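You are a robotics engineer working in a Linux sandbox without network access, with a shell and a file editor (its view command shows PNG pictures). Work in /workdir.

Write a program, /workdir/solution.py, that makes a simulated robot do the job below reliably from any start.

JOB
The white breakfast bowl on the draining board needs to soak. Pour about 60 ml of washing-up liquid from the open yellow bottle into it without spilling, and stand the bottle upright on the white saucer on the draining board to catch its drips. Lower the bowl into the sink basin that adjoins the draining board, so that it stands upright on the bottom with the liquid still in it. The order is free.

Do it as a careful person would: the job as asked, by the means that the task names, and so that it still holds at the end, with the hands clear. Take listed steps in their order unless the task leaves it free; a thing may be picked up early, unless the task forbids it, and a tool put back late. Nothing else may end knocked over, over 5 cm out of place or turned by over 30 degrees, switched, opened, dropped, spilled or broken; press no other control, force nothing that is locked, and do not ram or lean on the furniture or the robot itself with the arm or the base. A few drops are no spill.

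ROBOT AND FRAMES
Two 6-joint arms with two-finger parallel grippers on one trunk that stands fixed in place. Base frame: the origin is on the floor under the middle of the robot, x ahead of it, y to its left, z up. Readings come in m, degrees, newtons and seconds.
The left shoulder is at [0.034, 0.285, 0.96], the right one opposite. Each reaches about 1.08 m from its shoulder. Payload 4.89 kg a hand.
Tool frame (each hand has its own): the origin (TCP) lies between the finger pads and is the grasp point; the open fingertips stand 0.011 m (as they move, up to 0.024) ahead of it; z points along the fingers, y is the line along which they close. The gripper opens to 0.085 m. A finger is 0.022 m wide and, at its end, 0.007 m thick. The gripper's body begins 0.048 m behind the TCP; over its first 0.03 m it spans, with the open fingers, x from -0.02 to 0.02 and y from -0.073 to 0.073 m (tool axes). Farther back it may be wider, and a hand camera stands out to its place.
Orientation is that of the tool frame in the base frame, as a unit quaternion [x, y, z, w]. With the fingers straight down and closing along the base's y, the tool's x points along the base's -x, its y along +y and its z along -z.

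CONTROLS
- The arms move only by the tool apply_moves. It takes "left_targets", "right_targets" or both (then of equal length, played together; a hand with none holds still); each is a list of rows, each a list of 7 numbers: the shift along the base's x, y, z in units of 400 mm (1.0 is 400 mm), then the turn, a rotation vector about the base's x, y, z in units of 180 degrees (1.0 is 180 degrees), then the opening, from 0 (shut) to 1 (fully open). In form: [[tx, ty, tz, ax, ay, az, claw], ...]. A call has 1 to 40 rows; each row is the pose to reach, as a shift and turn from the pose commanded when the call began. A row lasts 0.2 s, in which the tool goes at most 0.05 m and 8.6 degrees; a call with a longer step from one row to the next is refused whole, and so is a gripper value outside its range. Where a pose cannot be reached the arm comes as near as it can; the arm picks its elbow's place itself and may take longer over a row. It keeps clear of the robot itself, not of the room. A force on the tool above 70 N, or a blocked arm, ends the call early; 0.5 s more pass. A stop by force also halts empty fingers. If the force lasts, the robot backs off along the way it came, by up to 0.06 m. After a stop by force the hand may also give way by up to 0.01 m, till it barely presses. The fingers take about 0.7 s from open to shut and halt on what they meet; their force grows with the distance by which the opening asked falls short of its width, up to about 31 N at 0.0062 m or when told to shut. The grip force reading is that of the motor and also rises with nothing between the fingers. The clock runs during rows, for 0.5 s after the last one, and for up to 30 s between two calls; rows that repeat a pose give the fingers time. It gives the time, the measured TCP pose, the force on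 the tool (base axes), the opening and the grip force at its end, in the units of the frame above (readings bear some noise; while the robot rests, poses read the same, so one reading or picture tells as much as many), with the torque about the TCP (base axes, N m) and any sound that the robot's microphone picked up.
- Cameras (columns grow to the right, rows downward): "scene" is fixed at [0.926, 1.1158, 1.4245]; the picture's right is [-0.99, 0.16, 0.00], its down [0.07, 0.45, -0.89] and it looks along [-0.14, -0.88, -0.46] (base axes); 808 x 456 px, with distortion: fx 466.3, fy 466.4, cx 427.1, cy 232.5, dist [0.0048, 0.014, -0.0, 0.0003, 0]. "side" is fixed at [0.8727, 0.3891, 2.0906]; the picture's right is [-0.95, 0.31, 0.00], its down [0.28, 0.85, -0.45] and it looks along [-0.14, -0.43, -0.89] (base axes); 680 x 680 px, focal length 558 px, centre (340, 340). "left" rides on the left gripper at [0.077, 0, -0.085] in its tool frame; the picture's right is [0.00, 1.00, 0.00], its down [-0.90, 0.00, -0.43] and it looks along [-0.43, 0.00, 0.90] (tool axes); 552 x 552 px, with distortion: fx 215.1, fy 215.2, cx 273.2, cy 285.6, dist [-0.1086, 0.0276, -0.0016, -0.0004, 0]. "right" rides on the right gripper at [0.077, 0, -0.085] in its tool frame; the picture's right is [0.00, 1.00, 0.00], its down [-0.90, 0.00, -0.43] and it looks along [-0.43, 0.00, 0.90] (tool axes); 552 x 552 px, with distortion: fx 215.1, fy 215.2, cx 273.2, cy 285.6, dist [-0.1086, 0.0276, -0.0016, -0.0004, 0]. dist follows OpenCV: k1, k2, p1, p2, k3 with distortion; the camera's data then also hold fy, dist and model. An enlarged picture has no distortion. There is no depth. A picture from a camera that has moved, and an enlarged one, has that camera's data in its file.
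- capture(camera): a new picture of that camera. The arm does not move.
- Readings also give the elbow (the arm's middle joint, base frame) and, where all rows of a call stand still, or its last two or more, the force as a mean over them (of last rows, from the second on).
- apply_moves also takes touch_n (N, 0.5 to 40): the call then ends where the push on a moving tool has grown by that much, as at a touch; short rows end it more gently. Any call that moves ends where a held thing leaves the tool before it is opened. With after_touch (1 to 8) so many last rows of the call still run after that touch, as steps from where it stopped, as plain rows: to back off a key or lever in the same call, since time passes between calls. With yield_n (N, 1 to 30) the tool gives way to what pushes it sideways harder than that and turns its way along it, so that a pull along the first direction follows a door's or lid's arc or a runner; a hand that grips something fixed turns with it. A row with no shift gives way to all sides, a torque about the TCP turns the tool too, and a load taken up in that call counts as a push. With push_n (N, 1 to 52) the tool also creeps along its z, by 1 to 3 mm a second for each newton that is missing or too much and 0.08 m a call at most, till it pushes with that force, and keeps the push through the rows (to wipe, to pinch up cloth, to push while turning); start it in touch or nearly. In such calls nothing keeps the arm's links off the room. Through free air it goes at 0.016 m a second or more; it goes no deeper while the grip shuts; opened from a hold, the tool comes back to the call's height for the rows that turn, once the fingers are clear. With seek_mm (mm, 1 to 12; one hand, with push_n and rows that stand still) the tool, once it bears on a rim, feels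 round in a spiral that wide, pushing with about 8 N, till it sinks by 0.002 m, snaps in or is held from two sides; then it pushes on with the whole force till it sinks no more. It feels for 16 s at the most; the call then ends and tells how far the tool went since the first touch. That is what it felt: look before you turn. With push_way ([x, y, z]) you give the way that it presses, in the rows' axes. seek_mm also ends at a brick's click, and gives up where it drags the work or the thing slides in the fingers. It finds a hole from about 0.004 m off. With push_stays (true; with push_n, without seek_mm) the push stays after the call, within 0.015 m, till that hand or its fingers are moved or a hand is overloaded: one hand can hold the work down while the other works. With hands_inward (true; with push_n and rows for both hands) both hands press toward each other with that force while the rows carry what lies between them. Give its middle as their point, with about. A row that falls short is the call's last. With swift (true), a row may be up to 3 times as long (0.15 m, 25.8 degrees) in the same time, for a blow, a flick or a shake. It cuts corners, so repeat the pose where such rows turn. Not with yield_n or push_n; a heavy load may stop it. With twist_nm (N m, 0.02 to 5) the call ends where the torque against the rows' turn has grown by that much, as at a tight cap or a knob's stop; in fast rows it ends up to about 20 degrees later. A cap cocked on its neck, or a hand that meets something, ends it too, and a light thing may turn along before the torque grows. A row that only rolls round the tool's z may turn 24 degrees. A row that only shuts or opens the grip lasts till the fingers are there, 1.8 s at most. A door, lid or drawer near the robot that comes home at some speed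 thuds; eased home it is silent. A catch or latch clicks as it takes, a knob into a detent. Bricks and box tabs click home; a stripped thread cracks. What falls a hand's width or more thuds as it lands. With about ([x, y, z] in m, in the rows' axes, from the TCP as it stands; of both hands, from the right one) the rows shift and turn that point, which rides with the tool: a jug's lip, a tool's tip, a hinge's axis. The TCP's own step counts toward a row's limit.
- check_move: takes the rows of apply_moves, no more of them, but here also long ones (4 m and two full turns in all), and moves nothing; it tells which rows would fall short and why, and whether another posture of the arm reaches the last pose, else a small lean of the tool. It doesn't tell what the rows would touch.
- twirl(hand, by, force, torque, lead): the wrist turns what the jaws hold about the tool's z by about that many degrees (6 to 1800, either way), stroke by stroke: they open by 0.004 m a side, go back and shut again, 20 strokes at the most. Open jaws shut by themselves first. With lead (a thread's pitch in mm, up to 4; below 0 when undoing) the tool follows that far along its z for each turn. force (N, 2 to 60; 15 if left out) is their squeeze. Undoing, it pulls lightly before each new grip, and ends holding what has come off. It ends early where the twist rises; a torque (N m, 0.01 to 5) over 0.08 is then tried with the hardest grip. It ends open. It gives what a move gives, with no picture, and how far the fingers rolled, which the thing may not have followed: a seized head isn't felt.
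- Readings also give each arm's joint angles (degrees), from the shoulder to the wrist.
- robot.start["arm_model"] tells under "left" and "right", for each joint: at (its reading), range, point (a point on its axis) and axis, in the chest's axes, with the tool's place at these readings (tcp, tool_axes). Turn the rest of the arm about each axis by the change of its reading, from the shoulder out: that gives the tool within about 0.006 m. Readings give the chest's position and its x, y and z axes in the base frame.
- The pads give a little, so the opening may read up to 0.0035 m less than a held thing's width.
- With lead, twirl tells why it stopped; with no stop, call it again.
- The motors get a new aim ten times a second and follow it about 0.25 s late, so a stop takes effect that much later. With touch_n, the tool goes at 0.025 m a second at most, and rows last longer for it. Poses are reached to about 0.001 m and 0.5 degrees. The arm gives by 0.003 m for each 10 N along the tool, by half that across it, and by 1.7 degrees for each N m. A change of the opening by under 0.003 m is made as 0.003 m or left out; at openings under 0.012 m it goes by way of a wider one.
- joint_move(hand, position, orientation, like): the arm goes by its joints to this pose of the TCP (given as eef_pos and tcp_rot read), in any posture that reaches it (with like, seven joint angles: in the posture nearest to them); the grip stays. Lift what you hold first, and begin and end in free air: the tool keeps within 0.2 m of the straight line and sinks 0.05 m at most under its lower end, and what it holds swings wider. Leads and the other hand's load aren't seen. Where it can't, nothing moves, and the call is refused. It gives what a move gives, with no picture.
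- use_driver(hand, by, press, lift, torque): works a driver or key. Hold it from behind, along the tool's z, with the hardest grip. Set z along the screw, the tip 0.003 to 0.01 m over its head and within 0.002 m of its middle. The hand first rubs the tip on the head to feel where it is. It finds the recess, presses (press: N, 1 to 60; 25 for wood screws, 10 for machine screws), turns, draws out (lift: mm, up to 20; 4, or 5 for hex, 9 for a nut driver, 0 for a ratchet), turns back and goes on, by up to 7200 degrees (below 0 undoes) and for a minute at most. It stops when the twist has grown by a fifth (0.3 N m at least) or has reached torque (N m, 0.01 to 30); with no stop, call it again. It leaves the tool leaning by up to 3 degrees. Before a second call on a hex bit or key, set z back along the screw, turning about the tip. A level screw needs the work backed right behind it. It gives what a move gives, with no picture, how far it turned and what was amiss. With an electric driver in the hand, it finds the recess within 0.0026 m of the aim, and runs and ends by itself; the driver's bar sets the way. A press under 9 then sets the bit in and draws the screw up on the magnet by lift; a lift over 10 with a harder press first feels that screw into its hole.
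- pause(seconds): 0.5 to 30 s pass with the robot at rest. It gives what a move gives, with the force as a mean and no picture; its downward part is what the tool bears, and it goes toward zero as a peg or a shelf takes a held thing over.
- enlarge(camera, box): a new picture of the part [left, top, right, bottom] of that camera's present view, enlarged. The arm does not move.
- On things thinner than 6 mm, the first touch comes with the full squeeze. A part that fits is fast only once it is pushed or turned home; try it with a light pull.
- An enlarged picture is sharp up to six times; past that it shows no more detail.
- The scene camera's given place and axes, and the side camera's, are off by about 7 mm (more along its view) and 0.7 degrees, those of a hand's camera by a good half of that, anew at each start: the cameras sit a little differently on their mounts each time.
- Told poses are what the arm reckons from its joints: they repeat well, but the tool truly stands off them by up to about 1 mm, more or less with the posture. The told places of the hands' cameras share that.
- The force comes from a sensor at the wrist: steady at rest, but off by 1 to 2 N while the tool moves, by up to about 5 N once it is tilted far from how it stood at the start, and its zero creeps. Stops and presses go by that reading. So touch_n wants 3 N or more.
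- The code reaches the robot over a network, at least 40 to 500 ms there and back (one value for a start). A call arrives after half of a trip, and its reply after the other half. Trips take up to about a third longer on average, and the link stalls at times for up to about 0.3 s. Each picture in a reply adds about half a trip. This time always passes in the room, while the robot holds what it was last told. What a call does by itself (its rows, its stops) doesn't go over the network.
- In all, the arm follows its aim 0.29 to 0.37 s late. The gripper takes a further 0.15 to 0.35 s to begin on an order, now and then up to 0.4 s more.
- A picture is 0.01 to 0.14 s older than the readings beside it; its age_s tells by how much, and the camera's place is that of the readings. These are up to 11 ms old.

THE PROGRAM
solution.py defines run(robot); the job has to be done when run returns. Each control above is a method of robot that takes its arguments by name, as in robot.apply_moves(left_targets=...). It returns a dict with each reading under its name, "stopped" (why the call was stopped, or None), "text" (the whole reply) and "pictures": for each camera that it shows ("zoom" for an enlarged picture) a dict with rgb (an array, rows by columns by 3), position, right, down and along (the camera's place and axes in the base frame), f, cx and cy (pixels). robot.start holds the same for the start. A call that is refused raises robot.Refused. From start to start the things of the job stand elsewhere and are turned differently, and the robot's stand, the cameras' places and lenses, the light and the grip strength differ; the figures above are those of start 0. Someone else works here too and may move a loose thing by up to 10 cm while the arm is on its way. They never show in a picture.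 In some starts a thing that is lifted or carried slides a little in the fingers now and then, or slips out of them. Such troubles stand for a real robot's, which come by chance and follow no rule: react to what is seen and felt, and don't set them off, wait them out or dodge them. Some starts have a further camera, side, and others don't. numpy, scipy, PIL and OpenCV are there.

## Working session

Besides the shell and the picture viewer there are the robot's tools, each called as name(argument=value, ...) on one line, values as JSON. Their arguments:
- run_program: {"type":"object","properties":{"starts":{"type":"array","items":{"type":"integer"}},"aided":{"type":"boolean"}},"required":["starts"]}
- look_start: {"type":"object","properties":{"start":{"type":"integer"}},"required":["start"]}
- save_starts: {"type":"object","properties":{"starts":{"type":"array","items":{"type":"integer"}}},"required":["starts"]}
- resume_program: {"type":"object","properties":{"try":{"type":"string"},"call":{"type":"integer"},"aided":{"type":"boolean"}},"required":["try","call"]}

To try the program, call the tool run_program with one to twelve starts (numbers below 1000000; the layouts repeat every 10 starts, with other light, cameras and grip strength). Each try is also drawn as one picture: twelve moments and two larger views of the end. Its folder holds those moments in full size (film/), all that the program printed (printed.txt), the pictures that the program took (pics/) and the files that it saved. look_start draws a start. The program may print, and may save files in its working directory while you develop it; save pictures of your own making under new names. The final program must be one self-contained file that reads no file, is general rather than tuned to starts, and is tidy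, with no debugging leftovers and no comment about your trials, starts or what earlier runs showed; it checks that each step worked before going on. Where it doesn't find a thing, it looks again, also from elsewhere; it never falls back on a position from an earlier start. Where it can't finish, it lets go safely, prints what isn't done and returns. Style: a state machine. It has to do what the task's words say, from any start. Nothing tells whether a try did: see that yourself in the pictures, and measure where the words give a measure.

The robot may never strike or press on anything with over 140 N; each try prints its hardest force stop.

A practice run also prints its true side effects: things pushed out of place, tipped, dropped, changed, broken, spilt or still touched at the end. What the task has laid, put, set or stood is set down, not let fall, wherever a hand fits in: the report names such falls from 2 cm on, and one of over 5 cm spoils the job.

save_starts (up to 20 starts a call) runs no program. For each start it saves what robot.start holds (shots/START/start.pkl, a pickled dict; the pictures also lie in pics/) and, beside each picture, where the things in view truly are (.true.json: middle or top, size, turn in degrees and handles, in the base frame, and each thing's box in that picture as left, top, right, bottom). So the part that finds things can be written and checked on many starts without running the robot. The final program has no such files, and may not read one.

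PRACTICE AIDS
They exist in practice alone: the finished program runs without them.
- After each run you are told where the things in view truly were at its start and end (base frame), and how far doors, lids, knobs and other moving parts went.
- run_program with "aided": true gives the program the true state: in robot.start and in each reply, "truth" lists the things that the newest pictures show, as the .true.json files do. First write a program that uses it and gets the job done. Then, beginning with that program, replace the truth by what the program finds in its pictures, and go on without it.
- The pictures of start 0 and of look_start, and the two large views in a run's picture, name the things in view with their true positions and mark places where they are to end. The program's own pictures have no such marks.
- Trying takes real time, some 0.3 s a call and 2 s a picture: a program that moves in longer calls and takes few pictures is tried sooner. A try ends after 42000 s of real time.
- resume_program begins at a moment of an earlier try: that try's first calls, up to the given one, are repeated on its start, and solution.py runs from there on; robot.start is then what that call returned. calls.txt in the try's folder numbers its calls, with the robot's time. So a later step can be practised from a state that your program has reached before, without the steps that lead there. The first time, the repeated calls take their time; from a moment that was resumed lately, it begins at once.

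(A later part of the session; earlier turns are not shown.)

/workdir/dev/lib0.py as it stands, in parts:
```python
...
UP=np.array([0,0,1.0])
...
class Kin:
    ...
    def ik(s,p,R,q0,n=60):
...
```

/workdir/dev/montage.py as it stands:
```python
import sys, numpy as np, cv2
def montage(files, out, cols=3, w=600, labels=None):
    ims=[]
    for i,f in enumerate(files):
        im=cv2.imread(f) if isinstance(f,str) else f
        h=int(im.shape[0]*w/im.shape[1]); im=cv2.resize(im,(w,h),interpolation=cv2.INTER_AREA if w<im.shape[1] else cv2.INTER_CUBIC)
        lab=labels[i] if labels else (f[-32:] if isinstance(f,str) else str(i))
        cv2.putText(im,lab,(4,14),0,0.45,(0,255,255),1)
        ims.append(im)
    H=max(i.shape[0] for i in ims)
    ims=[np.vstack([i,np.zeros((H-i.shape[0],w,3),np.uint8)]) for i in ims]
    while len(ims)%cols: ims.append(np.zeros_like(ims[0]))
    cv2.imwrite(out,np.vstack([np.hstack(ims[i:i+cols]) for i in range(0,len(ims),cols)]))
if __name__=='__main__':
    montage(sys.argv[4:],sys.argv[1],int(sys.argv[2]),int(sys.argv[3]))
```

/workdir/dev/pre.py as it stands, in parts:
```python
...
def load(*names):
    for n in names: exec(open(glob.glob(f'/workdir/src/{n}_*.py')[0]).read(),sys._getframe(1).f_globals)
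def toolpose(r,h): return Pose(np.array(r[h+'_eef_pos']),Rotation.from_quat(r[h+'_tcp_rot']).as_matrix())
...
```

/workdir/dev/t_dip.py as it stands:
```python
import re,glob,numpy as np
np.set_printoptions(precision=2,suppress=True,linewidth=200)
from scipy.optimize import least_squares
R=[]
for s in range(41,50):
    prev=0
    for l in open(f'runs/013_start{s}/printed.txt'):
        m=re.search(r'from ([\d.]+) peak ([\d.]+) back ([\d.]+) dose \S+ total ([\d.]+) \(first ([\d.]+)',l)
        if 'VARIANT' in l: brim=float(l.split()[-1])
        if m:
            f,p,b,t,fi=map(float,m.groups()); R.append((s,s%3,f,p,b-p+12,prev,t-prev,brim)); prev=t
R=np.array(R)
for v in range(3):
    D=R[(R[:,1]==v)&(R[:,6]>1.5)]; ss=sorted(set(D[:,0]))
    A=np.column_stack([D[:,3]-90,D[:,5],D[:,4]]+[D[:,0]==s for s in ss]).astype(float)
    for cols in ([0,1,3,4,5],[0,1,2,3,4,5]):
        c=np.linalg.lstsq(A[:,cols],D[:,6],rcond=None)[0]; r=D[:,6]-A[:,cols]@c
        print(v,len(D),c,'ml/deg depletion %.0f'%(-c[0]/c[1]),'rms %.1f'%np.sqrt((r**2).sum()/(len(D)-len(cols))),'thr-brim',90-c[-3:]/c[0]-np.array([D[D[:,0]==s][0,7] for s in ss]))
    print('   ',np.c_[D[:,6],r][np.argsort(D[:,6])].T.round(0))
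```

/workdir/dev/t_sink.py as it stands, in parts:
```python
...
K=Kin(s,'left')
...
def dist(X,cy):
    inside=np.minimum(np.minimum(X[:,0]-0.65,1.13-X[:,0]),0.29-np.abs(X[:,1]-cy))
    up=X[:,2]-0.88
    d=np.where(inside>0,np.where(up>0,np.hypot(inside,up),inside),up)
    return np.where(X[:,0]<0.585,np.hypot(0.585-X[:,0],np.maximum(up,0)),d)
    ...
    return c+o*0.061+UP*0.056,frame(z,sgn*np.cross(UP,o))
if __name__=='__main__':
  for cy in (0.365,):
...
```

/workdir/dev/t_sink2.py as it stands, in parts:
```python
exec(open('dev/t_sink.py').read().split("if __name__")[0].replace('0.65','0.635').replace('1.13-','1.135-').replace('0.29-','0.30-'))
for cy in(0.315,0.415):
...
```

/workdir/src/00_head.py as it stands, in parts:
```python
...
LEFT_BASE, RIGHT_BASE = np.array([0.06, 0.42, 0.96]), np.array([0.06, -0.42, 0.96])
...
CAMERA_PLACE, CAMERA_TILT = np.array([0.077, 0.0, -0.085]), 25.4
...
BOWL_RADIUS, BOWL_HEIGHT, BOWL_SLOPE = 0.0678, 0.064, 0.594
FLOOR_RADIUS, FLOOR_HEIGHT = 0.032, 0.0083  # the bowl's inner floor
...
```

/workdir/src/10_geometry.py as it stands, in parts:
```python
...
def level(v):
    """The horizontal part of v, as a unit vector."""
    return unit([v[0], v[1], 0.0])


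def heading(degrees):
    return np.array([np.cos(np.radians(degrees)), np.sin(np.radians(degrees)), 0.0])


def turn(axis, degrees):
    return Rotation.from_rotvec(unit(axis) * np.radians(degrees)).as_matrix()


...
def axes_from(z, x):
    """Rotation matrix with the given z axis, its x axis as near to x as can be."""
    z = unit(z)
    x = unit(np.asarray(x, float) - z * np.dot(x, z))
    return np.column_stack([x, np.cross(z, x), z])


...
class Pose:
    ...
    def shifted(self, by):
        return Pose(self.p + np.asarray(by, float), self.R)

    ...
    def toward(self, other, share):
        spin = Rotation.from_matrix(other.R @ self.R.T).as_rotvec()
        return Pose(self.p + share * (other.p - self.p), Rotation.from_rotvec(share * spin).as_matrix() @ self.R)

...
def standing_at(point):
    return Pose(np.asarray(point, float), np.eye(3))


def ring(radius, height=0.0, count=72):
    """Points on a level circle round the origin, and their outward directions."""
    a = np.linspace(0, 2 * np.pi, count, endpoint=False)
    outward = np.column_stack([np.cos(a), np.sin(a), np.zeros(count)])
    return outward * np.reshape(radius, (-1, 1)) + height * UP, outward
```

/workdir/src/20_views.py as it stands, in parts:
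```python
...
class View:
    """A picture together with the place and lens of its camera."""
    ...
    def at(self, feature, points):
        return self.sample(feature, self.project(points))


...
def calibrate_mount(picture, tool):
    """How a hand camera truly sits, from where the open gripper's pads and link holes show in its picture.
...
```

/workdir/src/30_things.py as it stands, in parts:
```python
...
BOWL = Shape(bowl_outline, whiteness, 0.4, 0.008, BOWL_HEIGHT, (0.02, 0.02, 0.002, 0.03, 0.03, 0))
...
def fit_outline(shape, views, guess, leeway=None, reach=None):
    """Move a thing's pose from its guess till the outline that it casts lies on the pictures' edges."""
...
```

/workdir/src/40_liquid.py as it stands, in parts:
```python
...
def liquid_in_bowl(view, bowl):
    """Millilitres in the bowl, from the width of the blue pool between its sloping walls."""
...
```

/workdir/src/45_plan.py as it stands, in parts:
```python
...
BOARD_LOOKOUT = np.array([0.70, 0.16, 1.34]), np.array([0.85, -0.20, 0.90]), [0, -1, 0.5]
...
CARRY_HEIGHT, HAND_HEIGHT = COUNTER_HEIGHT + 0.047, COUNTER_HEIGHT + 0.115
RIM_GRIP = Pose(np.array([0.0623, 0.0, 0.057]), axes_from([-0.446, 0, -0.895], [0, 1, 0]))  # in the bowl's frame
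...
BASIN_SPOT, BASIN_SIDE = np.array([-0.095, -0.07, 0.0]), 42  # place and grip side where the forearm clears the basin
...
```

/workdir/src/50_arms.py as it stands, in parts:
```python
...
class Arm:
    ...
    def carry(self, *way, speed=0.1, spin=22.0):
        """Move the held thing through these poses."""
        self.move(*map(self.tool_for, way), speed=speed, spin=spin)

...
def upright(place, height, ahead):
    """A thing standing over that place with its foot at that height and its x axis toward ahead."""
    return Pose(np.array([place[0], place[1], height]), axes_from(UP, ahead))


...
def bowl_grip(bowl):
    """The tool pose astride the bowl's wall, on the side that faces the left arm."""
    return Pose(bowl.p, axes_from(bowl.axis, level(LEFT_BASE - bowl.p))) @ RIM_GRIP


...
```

```bash
cd /workdir; cat > dev/t_exit.py <<'E'
exec(open('dev/pre.py').read())
load('00','10','20','30','40','45','50')
ns={}; exec(open('dev/lib0.py').read(),ns)
print(sorted(set((t['top'][0],t['top'][1]) for f in glob.glob('shots/*/pics/*.true.json')+glob.glob('shots/*/*.true.json') for t in (lambda j: j if isinstance(j,list) else j.get('things',[]))(json.load(open(f))) if t['name']=='right sink bowl')))
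s=pickle.load(open('shots/0/start.pkl','rb')); K=ns['Kin'](s,'left'); print(K.rng)
L=pickle.load(open('runs/013_start44/log.pkl','rb'))
for i in (127,129,130,133,134): print(i+1,L[i][0],L[i][1],L[i][3].get('left_joint angles'),L[i][3].get('left_eef_pos'))
q0=np.array(L[130][3]['left_joint angles'])
def follow(poses,q):
    lo=999; worst=0
    for a,b in zip(poses,poses[1:]):
        for t in np.linspace(0,1,15):
            p=a.toward(b,t); q,e=K.ik(p.p,p.R,q); lo=min(lo,q[3]); worst=max(worst,e)
    return round(lo,1),round(worst,4),q.round(0)
for cx in (0.885,0.9):
  for cy in (0.30,0.365,0.43):
    spot=np.array([cx,cy,0.56])+BASIN_SPOT
    g=upright(spot,0.56,heading(BASIN_SIDE))@RIM_GRIP; a=g@standing_at([0,0,-0.04]); b=a.shifted(0.14*UP)
    high=np.r_[b.p[:2],HAND_HEIGHT]; c=Pose(high,b.R)
    d=Pose(high+0.12*level(LEFT_BASE-high),bowl_grip(standing_at(high)).R)
    place,target,top=BOARD_LOOKOUT; axes=axes_from(target-place,top)@turn([0,1,0],CAMERA_TILT-12); e=Pose(place-axes@CAMERA_PLACE,axes)
    over=upright(spot,0.92,level(LEFT_BASE-spot))@RIM_GRIP; ent=upright(spot,0.92,heading(BASIN_SIDE))@RIM_GRIP
    print(cx,cy,'up',follow([g,a,b,c],q0),'turn',follow([c,d],q0),'look',follow([c,d,e],q0)[1:],'entry',follow([ent,upright(spot,0.92,heading(110))@RIM_GRIP,over],q0)[:2])
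E
python3 dev/t_exit.py
```

```text
[(0.885, 0.315), (0.885, 0.365), (0.885, 0.415)]
[[-170.  170.]
 [ -95.  112.]
 [   0.    0.]
 [   2.  164.]
 [ -66.  273.]
 [-170.  170.]
 [-175.  175.]]
128 lower_bowl apply_moves [-8.0, 77.2, 0.0, 40.3, 94.5, 75.7, -59.1] [0.8422, 0.3346, 0.6176]
130 lower_bowl apply_moves [-8.7, 76.5, 0.0, 35.9, 89.3, 76.0, -59.8] [0.8556, 0.3462, 0.654]
131 lower_bowl apply_moves [-8.7, 66.9, 0.0, 34.4, 78.2, 76.0, -59.7] [0.8555, 0.346, 0.7944]
134 inspect enlarge None None
135 inspect apply_moves [-8.7, 70.3, 0.0, 1.1, 48.8, 75.7, -59.7] [0.8543, 0.346, 0.9731]
0.885 0.3 up (np.float64(2.0), np.float64(0.0561), array([ -5.,  71.,   0.,   2.,  46.,  74., -56.])) turn (np.float64(2.0), np.float64(0.0561), array([ -4.,  18.,   0., 103., 146.,  84.,  78.])) look (np.float64(0.0561), array([ -4.,  16.,   0.,  78., 111.,  38.,  94.])) entry (np.float64(21.2), np.float64(0.0))
0.885 0.365 up (np.float64(2.0), np.float64(0.0448), array([ -9.,  71.,   0.,   2.,  45.,  76., -60.])) turn (np.float64(2.0), np.float64(0.0448), array([ -9.,  17.,   0., 104., 146.,  84.,  78.])) look (np.float64(0.0448), array([ -4.,  16.,   0.,  78., 111.,  38.,  94.])) entry (np.float64(22.6), np.float64(0.0))
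0.885 0.43 up (np.float64(2.0), np.float64(0.0859), array([-13.,  73.,   0.,   2.,  41.,  77., -64.])) turn (np.float64(2.0), np.float64(0.0859), array([-13.,  16.,   0., 105., 147.,  84.,  78.])) look (np.float64(0.0859), array([ -4.,  16.,   0.,  78., 111.,  38.,  94.])) entry (np.float64(20.6), np.float64(0.0))
0.9 0.3 up (np.float64(2.0), np.float64(0.2123), array([ -5.,  80.,   0.,   2.,  34.,  74., -55.])) turn (np.float64(2.0), np.float64(0.2123), array([ -4.,  19.,   0., 100., 145.,  84.,  78.])) look (np.float64(0.2123), array([ -4.,  16.,   0.,  78., 111.,  38.,  94.])) entry (np.float64(2.0), np.float64(0.0065))
0.9 0.365 up (np.float64(2.0), np.float64(0.2077), array([ -9.,  80.,   0.,   2.,  33.,  76., -59.])) turn (np.float64(2.0), np.float64(0.2077), array([ -8.,  18.,   0., 102., 146.,  84.,  78.])) look (np.float64(0.2077), array([ -4.,  16.,   0.,  78., 111.,  38.,  94.])) entry (np.float64(7.1), np.float64(0.0))
0.9 0.43 up (np.float64(2.0), np.float64(0.8395), array([-15., 112.,   0.,   2., -66.,  75., -62.])) turn (np.float64(2.0), np.float64(0.9355), array([-13.,   6.,   0., 160., -66.,  84.,  78.])) look (np.float64(0.9355), array([ -4.,   6.,   0., 143., -66.,  36.,  92.])) entry (np.float64(2.0), np.float64(0.0182))
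```

```bash
cd /workdir; cat > dev/t_exit.py <<'E'
exec(open('dev/pre.py').read())
load('00','10','20','30','40','45','50')
ns={'__name__':'x'}; exec(open('dev/t_sink.py').read().replace('0.65,1.13','0.64,1.125'),ns); K=ns['K']
q0=np.array([-8.7, 66.9, 0.0, 34.4, 78.2, 76.0, -59.7])
def follow(poses,cy,q=q0):
    lo=999; worst=0; cl=(9,'')
    for a,b in zip(poses,poses[1:]):
        for t in np.linspace(0,1,10):
            p=a.toward(b,t); q,e=K.ik(p.p,p.R,q); lo=min(lo,q[3]); worst=max(worst,e)
            c=ns['clear'](q,cy); c.pop('grip'); k=min(c,key=c.get); cl=min(cl,(round(float(c[k]),3),k))
    return 'elbow %.0f err %.4f clear %s'%(lo,worst,cl)
for dx in (-0.095,-0.085,-0.075):
  for cy in (0.315,0.415):
    spot=np.array([0.885+dx,cy-0.07,0.56])
    g=upright(spot,0.56,heading(BASIN_SIDE))@RIM_GRIP; a=g@standing_at([0,0,-0.04]); b=a.shifted(0.14*UP)
    high=np.r_[b.p[0]-0.07,b.p[1],HAND_HEIGHT]; c=Pose(high,b.R)
    d=Pose(high,bowl_grip(standing_at(high)).R)
    place,target,top=BOARD_LOOKOUT; axes=axes_from(target-place,top)@turn([0,1,0],CAMERA_TILT-12); e=Pose(place-axes@CAMERA_PLACE,axes)
    o=spot-[0.04,0,0]
    over=upright(o,0.92,level(LEFT_BASE-spot))@RIM_GRIP; ent=upright(o,0.92,heading(BASIN_SIDE))@RIM_GRIP; low=upright(spot,0.60,heading(BASIN_SIDE))@RIM_GRIP
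    print(dx,cy,'| turn',follow([ent,upright(o,0.92,heading(110))@RIM_GRIP,over],cy),'| down',follow([ent,low,g],cy),'| out',follow([g,a,b,c,d,e],cy))
E
python3 dev/t_exit.py
```

```text
-0.095 0.315 | turn elbow 41 err 0.0000 clear (0.135, 'w3') | down elbow 41 err 0.0000 clear (0.037, 'fore') | out elbow 38 err 0.0000 clear (0.037, 'fore')
-0.095 0.415 | turn elbow 41 err 0.0000 clear (0.134, 'w3') | down elbow 41 err 0.0000 clear (0.033, 'fore') | out elbow 37 err 0.0000 clear (0.033, 'fore')
-0.085 0.315 | turn elbow 37 err 0.0000 clear (0.135, 'w3') | down elbow 37 err 0.0000 clear (0.035, 'fore') | out elbow 33 err 0.0000 clear (0.035, 'fore')
-0.085 0.415 | turn elbow 37 err 0.0000 clear (0.135, 'w3') | down elbow 37 err 0.0000 clear (0.033, 'fore') | out elbow 33 err 0.0000 clear (0.033, 'fore')
-0.075 0.315 | turn elbow 33 err 0.0000 clear (0.137, 'w3') | down elbow 33 err 0.0000 clear (0.032, 'fore') | out elbow 28 err 0.0000 clear (0.032, 'fore')
-0.075 0.415 | turn elbow 33 err 0.0000 clear (0.136, 'w3') | down elbow 33 err 0.0000 clear (0.03, 'fore') | out elbow 27 err 0.0000 clear (0.03, 'fore')
```

```bash
cd /workdir; grep -h "hold\|^== " runs/012_start10/printed.txt runs/012_start12/printed.txt | grep -v "== .*flow\|== check" | cut -c1-170 | uniq | head -60; grep -B6 -A3 "FAILED" runs/013_start43/printed.txt | cut -c1-150
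```

```text
== prepare call 0 t 0 real 0 weight None period None
== survey call 2 t 7.7 real 16 weight None period None
== take_bottle call 8 t 19.2 real 47 weight None period None
    hold err [-1.4 -0.7 -0.3] tilt 0.1/0 sup 0.79 vis 1.00 hold [-0.1561 -0.      0.0008] [0.9993 0.     0.037 ] open 0.0731
== aim_bottle call 30 t 50.6 real 130 weight 6.79 period None
    hold err [-0.5 -0.9  0.5] tilt 0.3/0 sup 0.74 vis 1.00 hold [-0.1562 -0.      0.001 ] [0.9989 0.     0.0475] open 0.0725
    hold err [1.1 2.1 0.8] tilt 69.6/69 sup 0.75 vis 1.00 hold [-0.1603 -0.      0.0027] [0.999  0.     0.0446] open 0.0725
== end_pouring call 109 t 132.6 real 939 weight 6.79 period 0.58
== stand_bottle call 110 t 137.7 real 957 weight 6.79 period 0.58
    hold err [-0.3 -0.5 -0.2] tilt 0.7/1 sup 0.88 vis 0.89 hold [-0.1698 -0.      0.002 ] [0.9994 0.     0.0351] open 0.0719
    hold err [-0.3 -1.  -0.4] tilt 0.4/1 sup 0.89 vis 1.00 hold [-0.1698 -0.      0.0021] [0.9994 0.     0.0334] open 0.0719
    hold err [ 0.5 -0.5 -0.6] tilt 0.1/0 sup 0.94 vis 1.00 hold [-0.1697  0.      0.003 ] [ 0.9995 -0.      0.0311] open 0.0719
== take_bowl call 130 t 169.7 real 1060 weight 6.79 period 0.58
    bowl hold nominal err [1.6 0.6 0.6] tilt 0.3/2 fit err [-4.4  3.   0.5] tilt 1.9/2 sup 0.89 vis 0.49 open 0.0067
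== lower_bowl call 142 t 191.0 real 1114 weight 6.79 period 0.58
    bowl hold nominal err [1.1 0.3 4.5] tilt 0.3/2 fit err [5.  7.2 3.5] tilt 2.2/2 sup 0.89 vis 0.49 open 0.0067
    bowl hold nominal err [ 0.9 -1.1  4.1] tilt 0.1/2 fit err [-1.  -1.1 -0.9] tilt 0.8/2 sup 0.86 vis 0.49 open 0.0067
== inspect call 151 t 223.1 real 1213 weight 6.79 period 0.58
== recover call 160 t 232.9 real 1236 weight 6.79 period 0.58
== recover call 164 t 239.5 real 1249 weight 6.79 period 0.58
== recover call 168 t 245.9 real 1262 weight 6.79 period 0.58
== recover call 172 t 252.2 real 1274 weight 6.79 period 0.58
== recover call 176 t 258.5 real 1285 weight 6.79 period 0.58
== recover call 180 t 264.9 real 1298 weight 6.79 period 0.58
== recover call 184 t 271.3 real 1311 weight 6.79 period 0.58
== recover call 188 t 277.6 real 1324 weight 6.79 period 0.58
== recover call 192 t 284.0 real 1335 weight 6.79 period 0.58
== give_up call 196 t 290.3 real 1344 weight 6.79 period 0.58
== prepare call 0 t 0 real 0 weight None period None
== survey call 2 t 7.6 real 16 weight None period None
== take_bottle call 8 t 17.9 real 44 weight None period None
    hold err [1.8 0.8 1.2] tilt 0.8/2 sup 0.73 vis 1.00 hold [-0.1551 -0.      0.0028] [0.9997 0.     0.0241] open 0.0721
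== aim_bottle call 30 t 41.8 real 113 weight 6.300000000000001 period None
    hold err [1.  0.6 0.8] tilt 0.3/1 sup 0.71 vis 1.00 hold [-0.1554 -0.      0.0018] [0.9996 0.     0.0269] open 0.0721
    hold err [ 4.2  1.2 -0.1] tilt 70.9/71 sup 0.83 vis 0.52 hold [-0.1553  0.      0.0054] [ 0.9998 -0.      0.0186] open 0.0721
== end_pouring call 150 t 122.0 real 1033 weight 6.300000000000001 period 0.19
== stand_bottle call 151 t 127.2 real 1054 weight 6.300000000000001 period 0.19
    hold err [-0.7  0.5  0.9] tilt 0.8/1 sup 0.90 vis 1.00 hold [-0.1644  0.      0.0024] [ 1.     -0.      0.0053] open 0.0716
    hold err [-0.7 -0.1 -0.4] tilt 0.3/1 sup 0.96 vis 1.00 hold [-0.1647  0.      0.0029] [ 1.    -0.     0.002] open 0.0716
    hold err [-0.7 -0.1  0.7] tilt 0.5/1 sup 0.95 vis 1.00 hold [-0.1645  0.      0.0037] [ 1.     -0.     -0.0018] open 0.0716
== take_bowl call 171 t 152.1 real 1141 weight 6.300000000000001 period 0.19
    bowl hold nominal err [-0.5 -3.3 -1.6] tilt 0.2/2 fit err [-3.8  1.9 -1.7] tilt 2.1/2 sup 0.88 vis 0.48 open 0.0052
== lower_bowl call 183 t 170.1 real 1187 weight 6.300000000000001 period 0.19
    bowl hold nominal err [-4.6  0.6 -0.3] tilt 0.2/2 fit err [ 1.3  3.5 -1.4] tilt 2.4/2 sup 0.88 vis 0.46 open 0.0052
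    bowl hold nominal err [-4.6  0.6 -0.6] tilt 0.3/3 fit err [-1.8 -0.9 -2.8] tilt 1.6/3 sup 0.85 vis 0.49 open 0.0052
== inspect call 192 t 198.8 real 1275 weight 6.300000000000001 period 0.19
== recover call 201 t 206.2 real 1296 weight 6.300000000000001 period 0.19
== recover call 205 t 212.0 real 1308 weight 6.300000000000001 period 0.19
== recover call 209 t 217.3 real 1321 weight 6.300000000000001 period 0.19
== recover call 213 t 222.7 real 1332 weight 6.300000000000001 period 0.19
== recover call 217 t 228.0 real 1341 weight 6.300000000000001 period 0.19
== recover call 221 t 233.3 real 1349 weight 6.300000000000001 period 0.19
== recover call 225 t 238.6 real 1359 weight 6.300000000000001 period 0.19
== recover call 229 t 243.9 real 1368 weight 6.300000000000001 period 0.19
== recover call 233 t 249.2 real 1377 weight 6.300000000000001 period 0.19
== give_up call 237 t 254.5 real 1388 weight 6.300000000000001 period 0.19
    confirm bottle err [-4.1  0.2 -0.5] tilt 5.2/4 sup 0.88 vis 1.00
    confirm bottle err [-3.4  0.3 -0.2] tilt 5.0/4 sup 0.85 vis 1.00
    hold err [ 0.1  0.3 -0.4] tilt 0.3/1 sup 0.84 vis 1.00 hold [-0.1553 -0.      0.0044] [0.9996 0.     0.0281] open 0.0735
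== aim_bottle call 30 t 46.6 real 114 weight 5.70
    confirm bowl err [0.3 0.8 1.9] tilt 4.2/4 sup 1.00 vis 1.00
    hold err [ 0.  -0.2  0.5] tilt 0.6/1 sup 0.78 vis 1.00 hold [-0.1552 -0.      0.0051] [0.9997 0.     0.0243] open 0.0735
    confirm bowl FAILED sup 0.10 vis 1.00 err [  8.5 -34.3   0.9] tilt 4.8/3 old err [  7.3 -29.2   1.9] tilt 4.2/3
aim_bottle: the bowl is not where it was
== recover call 36 t 56.0 real 147 weight 5.70
== survey call 37 t 58.2 real 154 weight 5.70
```

```bash
cd /workdir; cat >> dev/t_dip.py <<'E'
print()
for v in (0,2):
    D=R[(R[:,1]==v)]; ss=sorted(set(D[:,0])); idx=np.array([ss.index(s) for s in D[:,0]])
    def model(c): return c[0]*np.maximum(D[:,3]-c[3:][idx]-D[:,5]/c[2],0)**c[1]
    f=least_squares(lambda c:(model(c)-D[:,6])/(2+0.15*D[:,6]),[5,1.3,43,89.5,89,87])
    m=model(f.x); k=m>0.5
    print(v,f.x,'thr-brim',f.x[3:]-[D[D[:,0]==s][0,7] for s in ss]); print(np.c_[m,D[:,6]][k][np.argsort(m[k])].T.round(0))
rng=np.random.default_rng(0)
def sim(G,al,cap,share,enough,first,a=3.3,p=1.6,dep=43):
    thr=rng.normal(3.8,0.8); a=a*np.exp(rng.normal(0,0.15)); b=first; A=0; M=0; n=0
    while M<enough and n<40:
        miss=60-M; want=min(cap,share*miss+1.5); pk=b+M/43+want/G
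        x=pk+rng.normal(0,0.2)-thr-A/dep; d=a*max(x,0)**p*np.exp(rng.normal(0,0.22))
        A+=d; m=A+rng.normal(0,0.4) if A>0 else 0; b+=al*(want-(m-M))/G; M=m; n+=1
    return A,n
for G,al,cap,share,en in ((9,1,15,0.6,56),(9,0.7,15,0.6,56),(8,0.7,15,0.6,56),(8,0.7,15,0.5,57),(8,0.6,18,0.5,57),(7,0.6,15,0.5,57),(7,0.6,15,0.5,56),(8,0.7,12,0.6,57),(8,0.7,15,0.4,57)):
    r=np.array([sim(G,al,cap,share,en,1.5) for _ in range(4000)])
    print(G,al,cap,share,en,'final pct',np.percentile(r[:,0],[0.5,10,50,90,99,99.9]),'dips',r[:,1].mean(),r[:,1].max())
E
python3 dev/t_dip.py | tail -17
```

```text
 [ 2. -2. -0.  1. -9. -1. -1. -3. -2. -1.  0. -1.  1.  4.  1.  2. -3.  2.  3. -1.  9.]]

0 [ 0.28  2.79 50.01 89.04 88.12 85.64] thr-brim [3.62 3.2  2.55]
[[ 1.  2.  2.  3.  4.  5.  7.  8.  9.  9.  9. 12. 14. 15. 16. 16. 17. 18. 20. 20. 21. 27. 28. 29.]
 [ 0.  1.  2.  3.  6.  6. 13. 12.  6.  6.  8. 10. 15. 14. 22. 16. 16. 20. 19. 18. 22. 34. 28. 26.]]
2 [13.69  0.62 43.6  89.7  90.71 87.45] thr-brim [4.96 5.52 4.44]
[[ 2.  7.  9. 12. 14. 14. 15. 16. 16. 17. 17. 17. 17. 17. 17. 17. 18. 19. 20. 22.]
 [ 2.  7. 10. 12. 11. 17. 15. 21. 16. 15. 17. 16. 10. 18. 22. 13. 30. 20. 21. 26.]]
9 1 15 0.6 56 final pct [55.66 56.77 59.59 64.4  70.7  76.52] dips 6.41 9.0
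9 0.7 15 0.6 56 final pct [55.56 56.69 59.25 63.33 68.9  73.09] dips 7.22175 10.0
8 0.7 15 0.6 56 final pct [55.6  56.64 58.96 63.03 67.83 71.75] dips 6.8745 10.0
8 0.7 15 0.5 57 final pct [56.5  57.44 59.32 62.49 66.27 70.05] dips 7.349 12.0
8 0.6 18 0.5 57 final pct [56.55 57.39 59.19 62.21 65.74 68.86] dips 6.90075 10.0
7 0.6 15 0.5 57 final pct [56.56 57.36 59.03 61.91 65.48 70.46] dips 7.4015 10.0
7 0.6 15 0.5 56 final pct [55.51 56.38 58.24 61.29 64.72 68.24] dips 7.18175 11.0
8 0.7 12 0.6 57 final pct [56.58 57.53 59.7  63.25 67.35 71.29] dips 8.40925 12.0
8 0.7 15 0.4 57 final pct [56.52 57.39 59.08 61.86 65.26 68.44] dips 7.8345 11.0
```

```bash
cd /workdir; cat > dev/t_gauge.py <<'E'
exec(open('dev/pre.py').read())
load('00','10','20','30','40','45','50')
ims=[]
for f in sorted(glob.glob('runs/01[23]*/log.pkl')):
    L=pickle.load(open(f,'rb')); last=None; mount=None; rows=[]; bowl=None
    for i,(st,n,kw,r,dt) in enumerate(L):
        if 'left_eef_pos' in r: last=r
        if n=='capture' and kw['camera']=='left' and mount is None: mount=calibrate_mount(r['pictures']['left'],toolpose(last,'left'))
        if n=='enlarge':
            t=[t for t in r['truth'] if t['name']=='breakfast bowl'][0]
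            v=View(r['pictures']['zoom'],toolpose(last,'left'),mount,last['left_opening'])
            if bowl is None or np.linalg.norm(bowl.p-np.array(t['centre']))>0.05: bowl=fit_outline(BOWL,[v],standing_at(np.array(t['centre'])-0.032*UP)).pose
            floor=bowl.carry(FLOOR_HEIGHT*UP); wall=bowl.carry(ring(BOWL_RADIUS-0.007,BOWL_HEIGHT-0.007)[0])
            disc=np.concatenate([ring(FLOOR_RADIUS*np.sqrt(s),0.0,24)[0] for s in np.arange(0.03,0.8,0.06)])
            b=v.at(blueness,floor+disc)-np.median(v.at(blueness,wall)); d=v.at(brightness,floor+disc)-np.median(v.at(brightness,wall))
            rows.append((liquid_in_bowl(v,bowl),*np.percentile(b,[5,50,95]),*np.percentile(d,[5,50,95]),st=='inspect')); 
            if st!='inspect': im=v.rgb
    R=np.array(rows); dry=R[R[:,0]<0.3]; wet=R[(R[:,0]>12)&(R[:,7]==0)]; bas=R[R[:,7]==1]
    print(f[5:-8],'dry blue95 %.2f dark5 %.2f | wet blue5 %.2f dark95 %.2f | basin blue5 %.2f dark95 %.2f'%(dry[:,3].max(),dry[:,4].min(),wet[:,1].min(),wet[:,6].max(),bas[:,1].min(),bas[:,6].max()))
    ims.append(cv2.resize(im[...,::-1].astype(np.uint8),(300,300),interpolation=cv2.INTER_AREA))
ims.append(0*ims[0]); cv2.imwrite('view/g1.png',np.vstack([np.hstack(ims[i:i+5]) for i in (0,5,10)]))
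E
python3 dev/t_gauge.py
```

```text
012_start10 dry blue95 -0.04 dark5 -0.60 | wet blue5 0.48 dark95 -1.23 | basin blue5 0.49 dark95 -0.80
012_start12 dry blue95 -0.05 dark5 -0.64 | wet blue5 0.49 dark95 -0.99 | basin blue5 0.48 dark95 -0.90
012_start16 dry blue95 -0.06 dark5 -0.57 | wet blue5 0.48 dark95 -0.94 | basin blue5 0.51 dark95 -0.96
012_start20 dry blue95 -0.01 dark5 -0.60 | wet blue5 0.52 dark95 -1.21 | basin blue5 0.51 dark95 -0.78
012_start28 dry blue95 -0.03 dark5 -0.59 | wet blue5 -0.05 dark95 -0.46 | basin blue5 0.41 dark95 -0.61
013_start41 dry blue95 -0.06 dark5 -0.64 | wet blue5 0.41 dark95 -0.86 | basin blue5 0.53 dark95 -0.86
013_start42 dry blue95 -0.08 dark5 -0.70 | wet blue5 0.40 dark95 -1.09 | basin blue5 0.55 dark95 -0.90
013_start43 dry blue95 -0.08 dark5 -0.61 | wet blue5 0.38 dark95 -1.02 | basin blue5 0.49 dark95 -0.87
013_start44 dry blue95 -0.05 dark5 -0.54 | wet blue5 0.41 dark95 -1.01 | basin blue5 0.49 dark95 -0.80
013_start45 dry blue95 -0.06 dark5 -0.62 | wet blue5 0.38 dark95 -1.05 | basin blue5 0.51 dark95 -0.91
013_start46 dry blue95 -0.08 dark5 -0.56 | wet blue5 0.42 dark95 -1.03 | basin blue5 0.51 dark95 -0.85
013_start47 dry blue95 -0.03 dark5 -0.69 | wet blue5 0.38 dark95 -0.89 | basin blue5 0.53 dark95 -0.85
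013_start48 dry blue95 -0.06 dark5 -0.59 | wet blue5 0.40 dark95 -1.04 | basin blue5 0.49 dark95 -0.81
013_start49 dry blue95 -0.10 dark5 -0.71 | wet blue5 0.43 dark95 -1.23 | basin blue5 0.49 dark95 -0.83
```

View /workdir/view/g1.png

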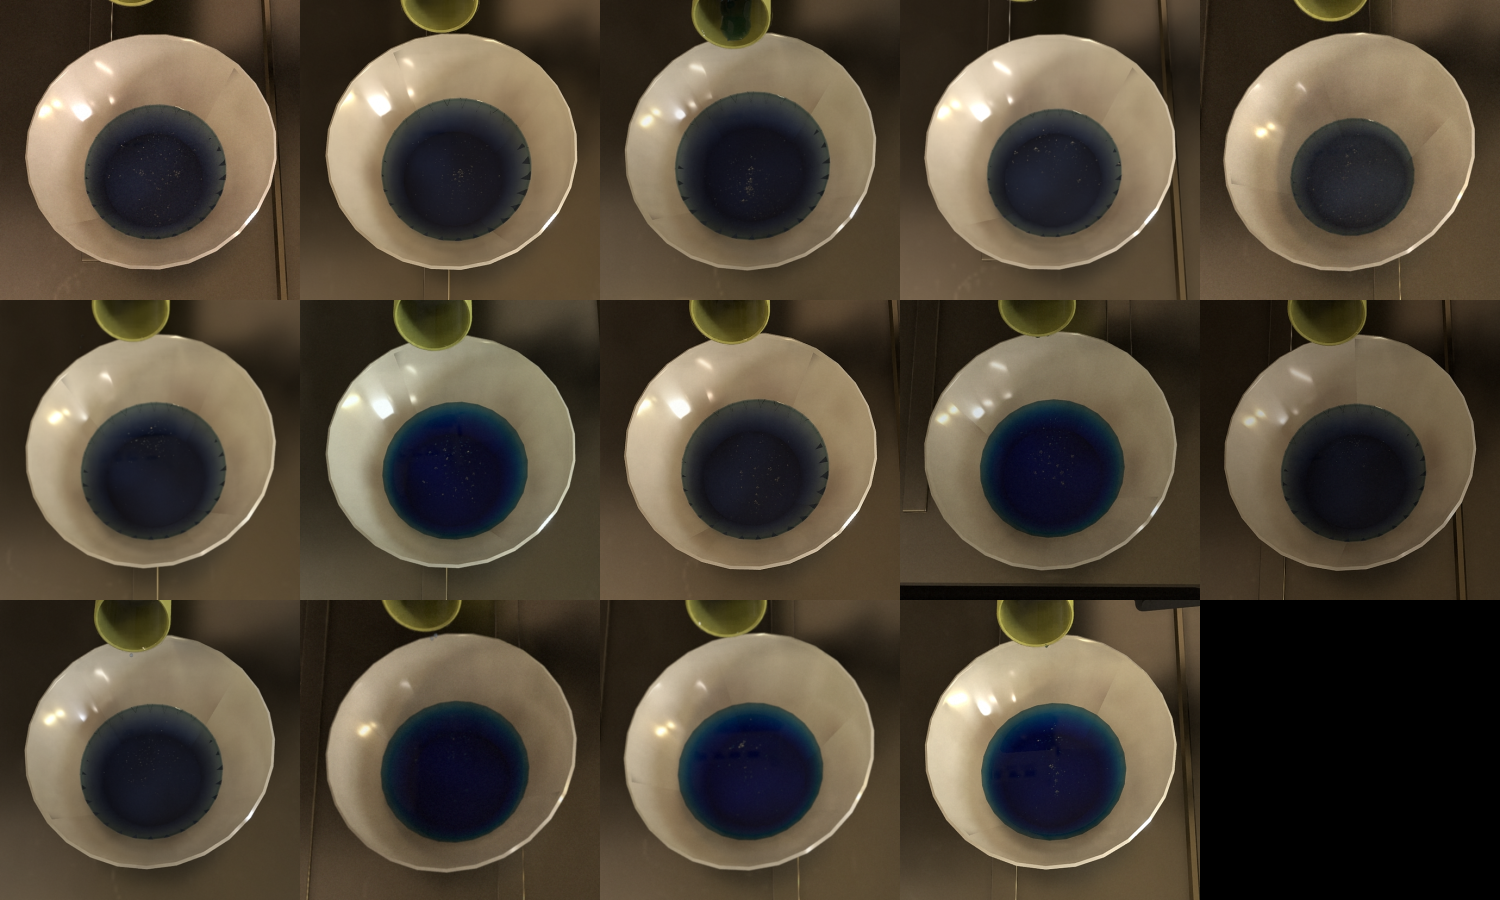

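```bash
cd /workdir; python3 - <<'E'
import pickle,numpy as np
np.set_printoptions(precision=3,suppress=True)
for run,lo,hi in (('013_start43',29,37),('012_start16',0,0),('012_start20',0,0)):
    L=pickle.load(open(f'runs/{run}/log.pkl','rb')); prev=None; last=None; pl=None
    for i,(st,n,kw,r,dt) in enumerate(L):
        if 'left_eef_pos' in r: last=r
        t=[t for t in r.get('truth') or [] if t['name']=='breakfast bowl']
        c=np.array(t[0]['centre']) if t else None
        moved=c is not None and prev is not None and np.linalg.norm(c-prev)>0.02 and st not in('lower_bowl','inspect') and c[2]<0.93
        if lo<=i<hi or moved: print(run,i+1,st,n,list(kw)[:1],c,'L',np.array(last['left_eef_pos']),'R',np.array(last['right_eef_pos']),'MOVED from %s'%prev if moved else '')
        if c is not None: prev=c
E
```

```text
013_start43 30 take_bottle capture ['camera'] [ 0.724 -0.108  0.914] L [0.729 0.142 1.23 ] R [ 0.89  -0.43   1.082] 
013_start43 31 aim_bottle capture ['camera'] [ 0.724 -0.108  0.914] L [0.729 0.142 1.23 ] R [ 0.89  -0.43   1.082] 
013_start43 32 aim_bottle apply_moves ['right_targets'] [ 0.724 -0.108  0.914] L [0.729 0.142 1.23 ] R [ 0.713 -0.261  1.082] 
013_start43 33 aim_bottle capture ['camera'] [ 0.724 -0.108  0.914] L [0.729 0.142 1.23 ] R [ 0.713 -0.261  1.082] 
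013_start43 34 aim_bottle capture ['camera'] [ 0.724 -0.108  0.914] L [0.729 0.142 1.23 ] R [ 0.713 -0.261  1.082] 
013_start43 35 aim_bottle apply_moves ['left_targets'] [ 0.717 -0.078  0.914] L [ 0.715 -0.004  1.023] R [ 0.713 -0.261  1.082] MOVED from [ 0.724 -0.108  0.914]
013_start43 36 aim_bottle capture ['camera'] [ 0.717 -0.078  0.914] L [ 0.715 -0.004  1.023] R [ 0.713 -0.261  1.082] 
013_start43 37 recover apply_moves ['right_targets'] [ 0.717 -0.078  0.914] L [ 0.715 -0.004  1.023] R [ 0.684 -0.261  1.082] 
```

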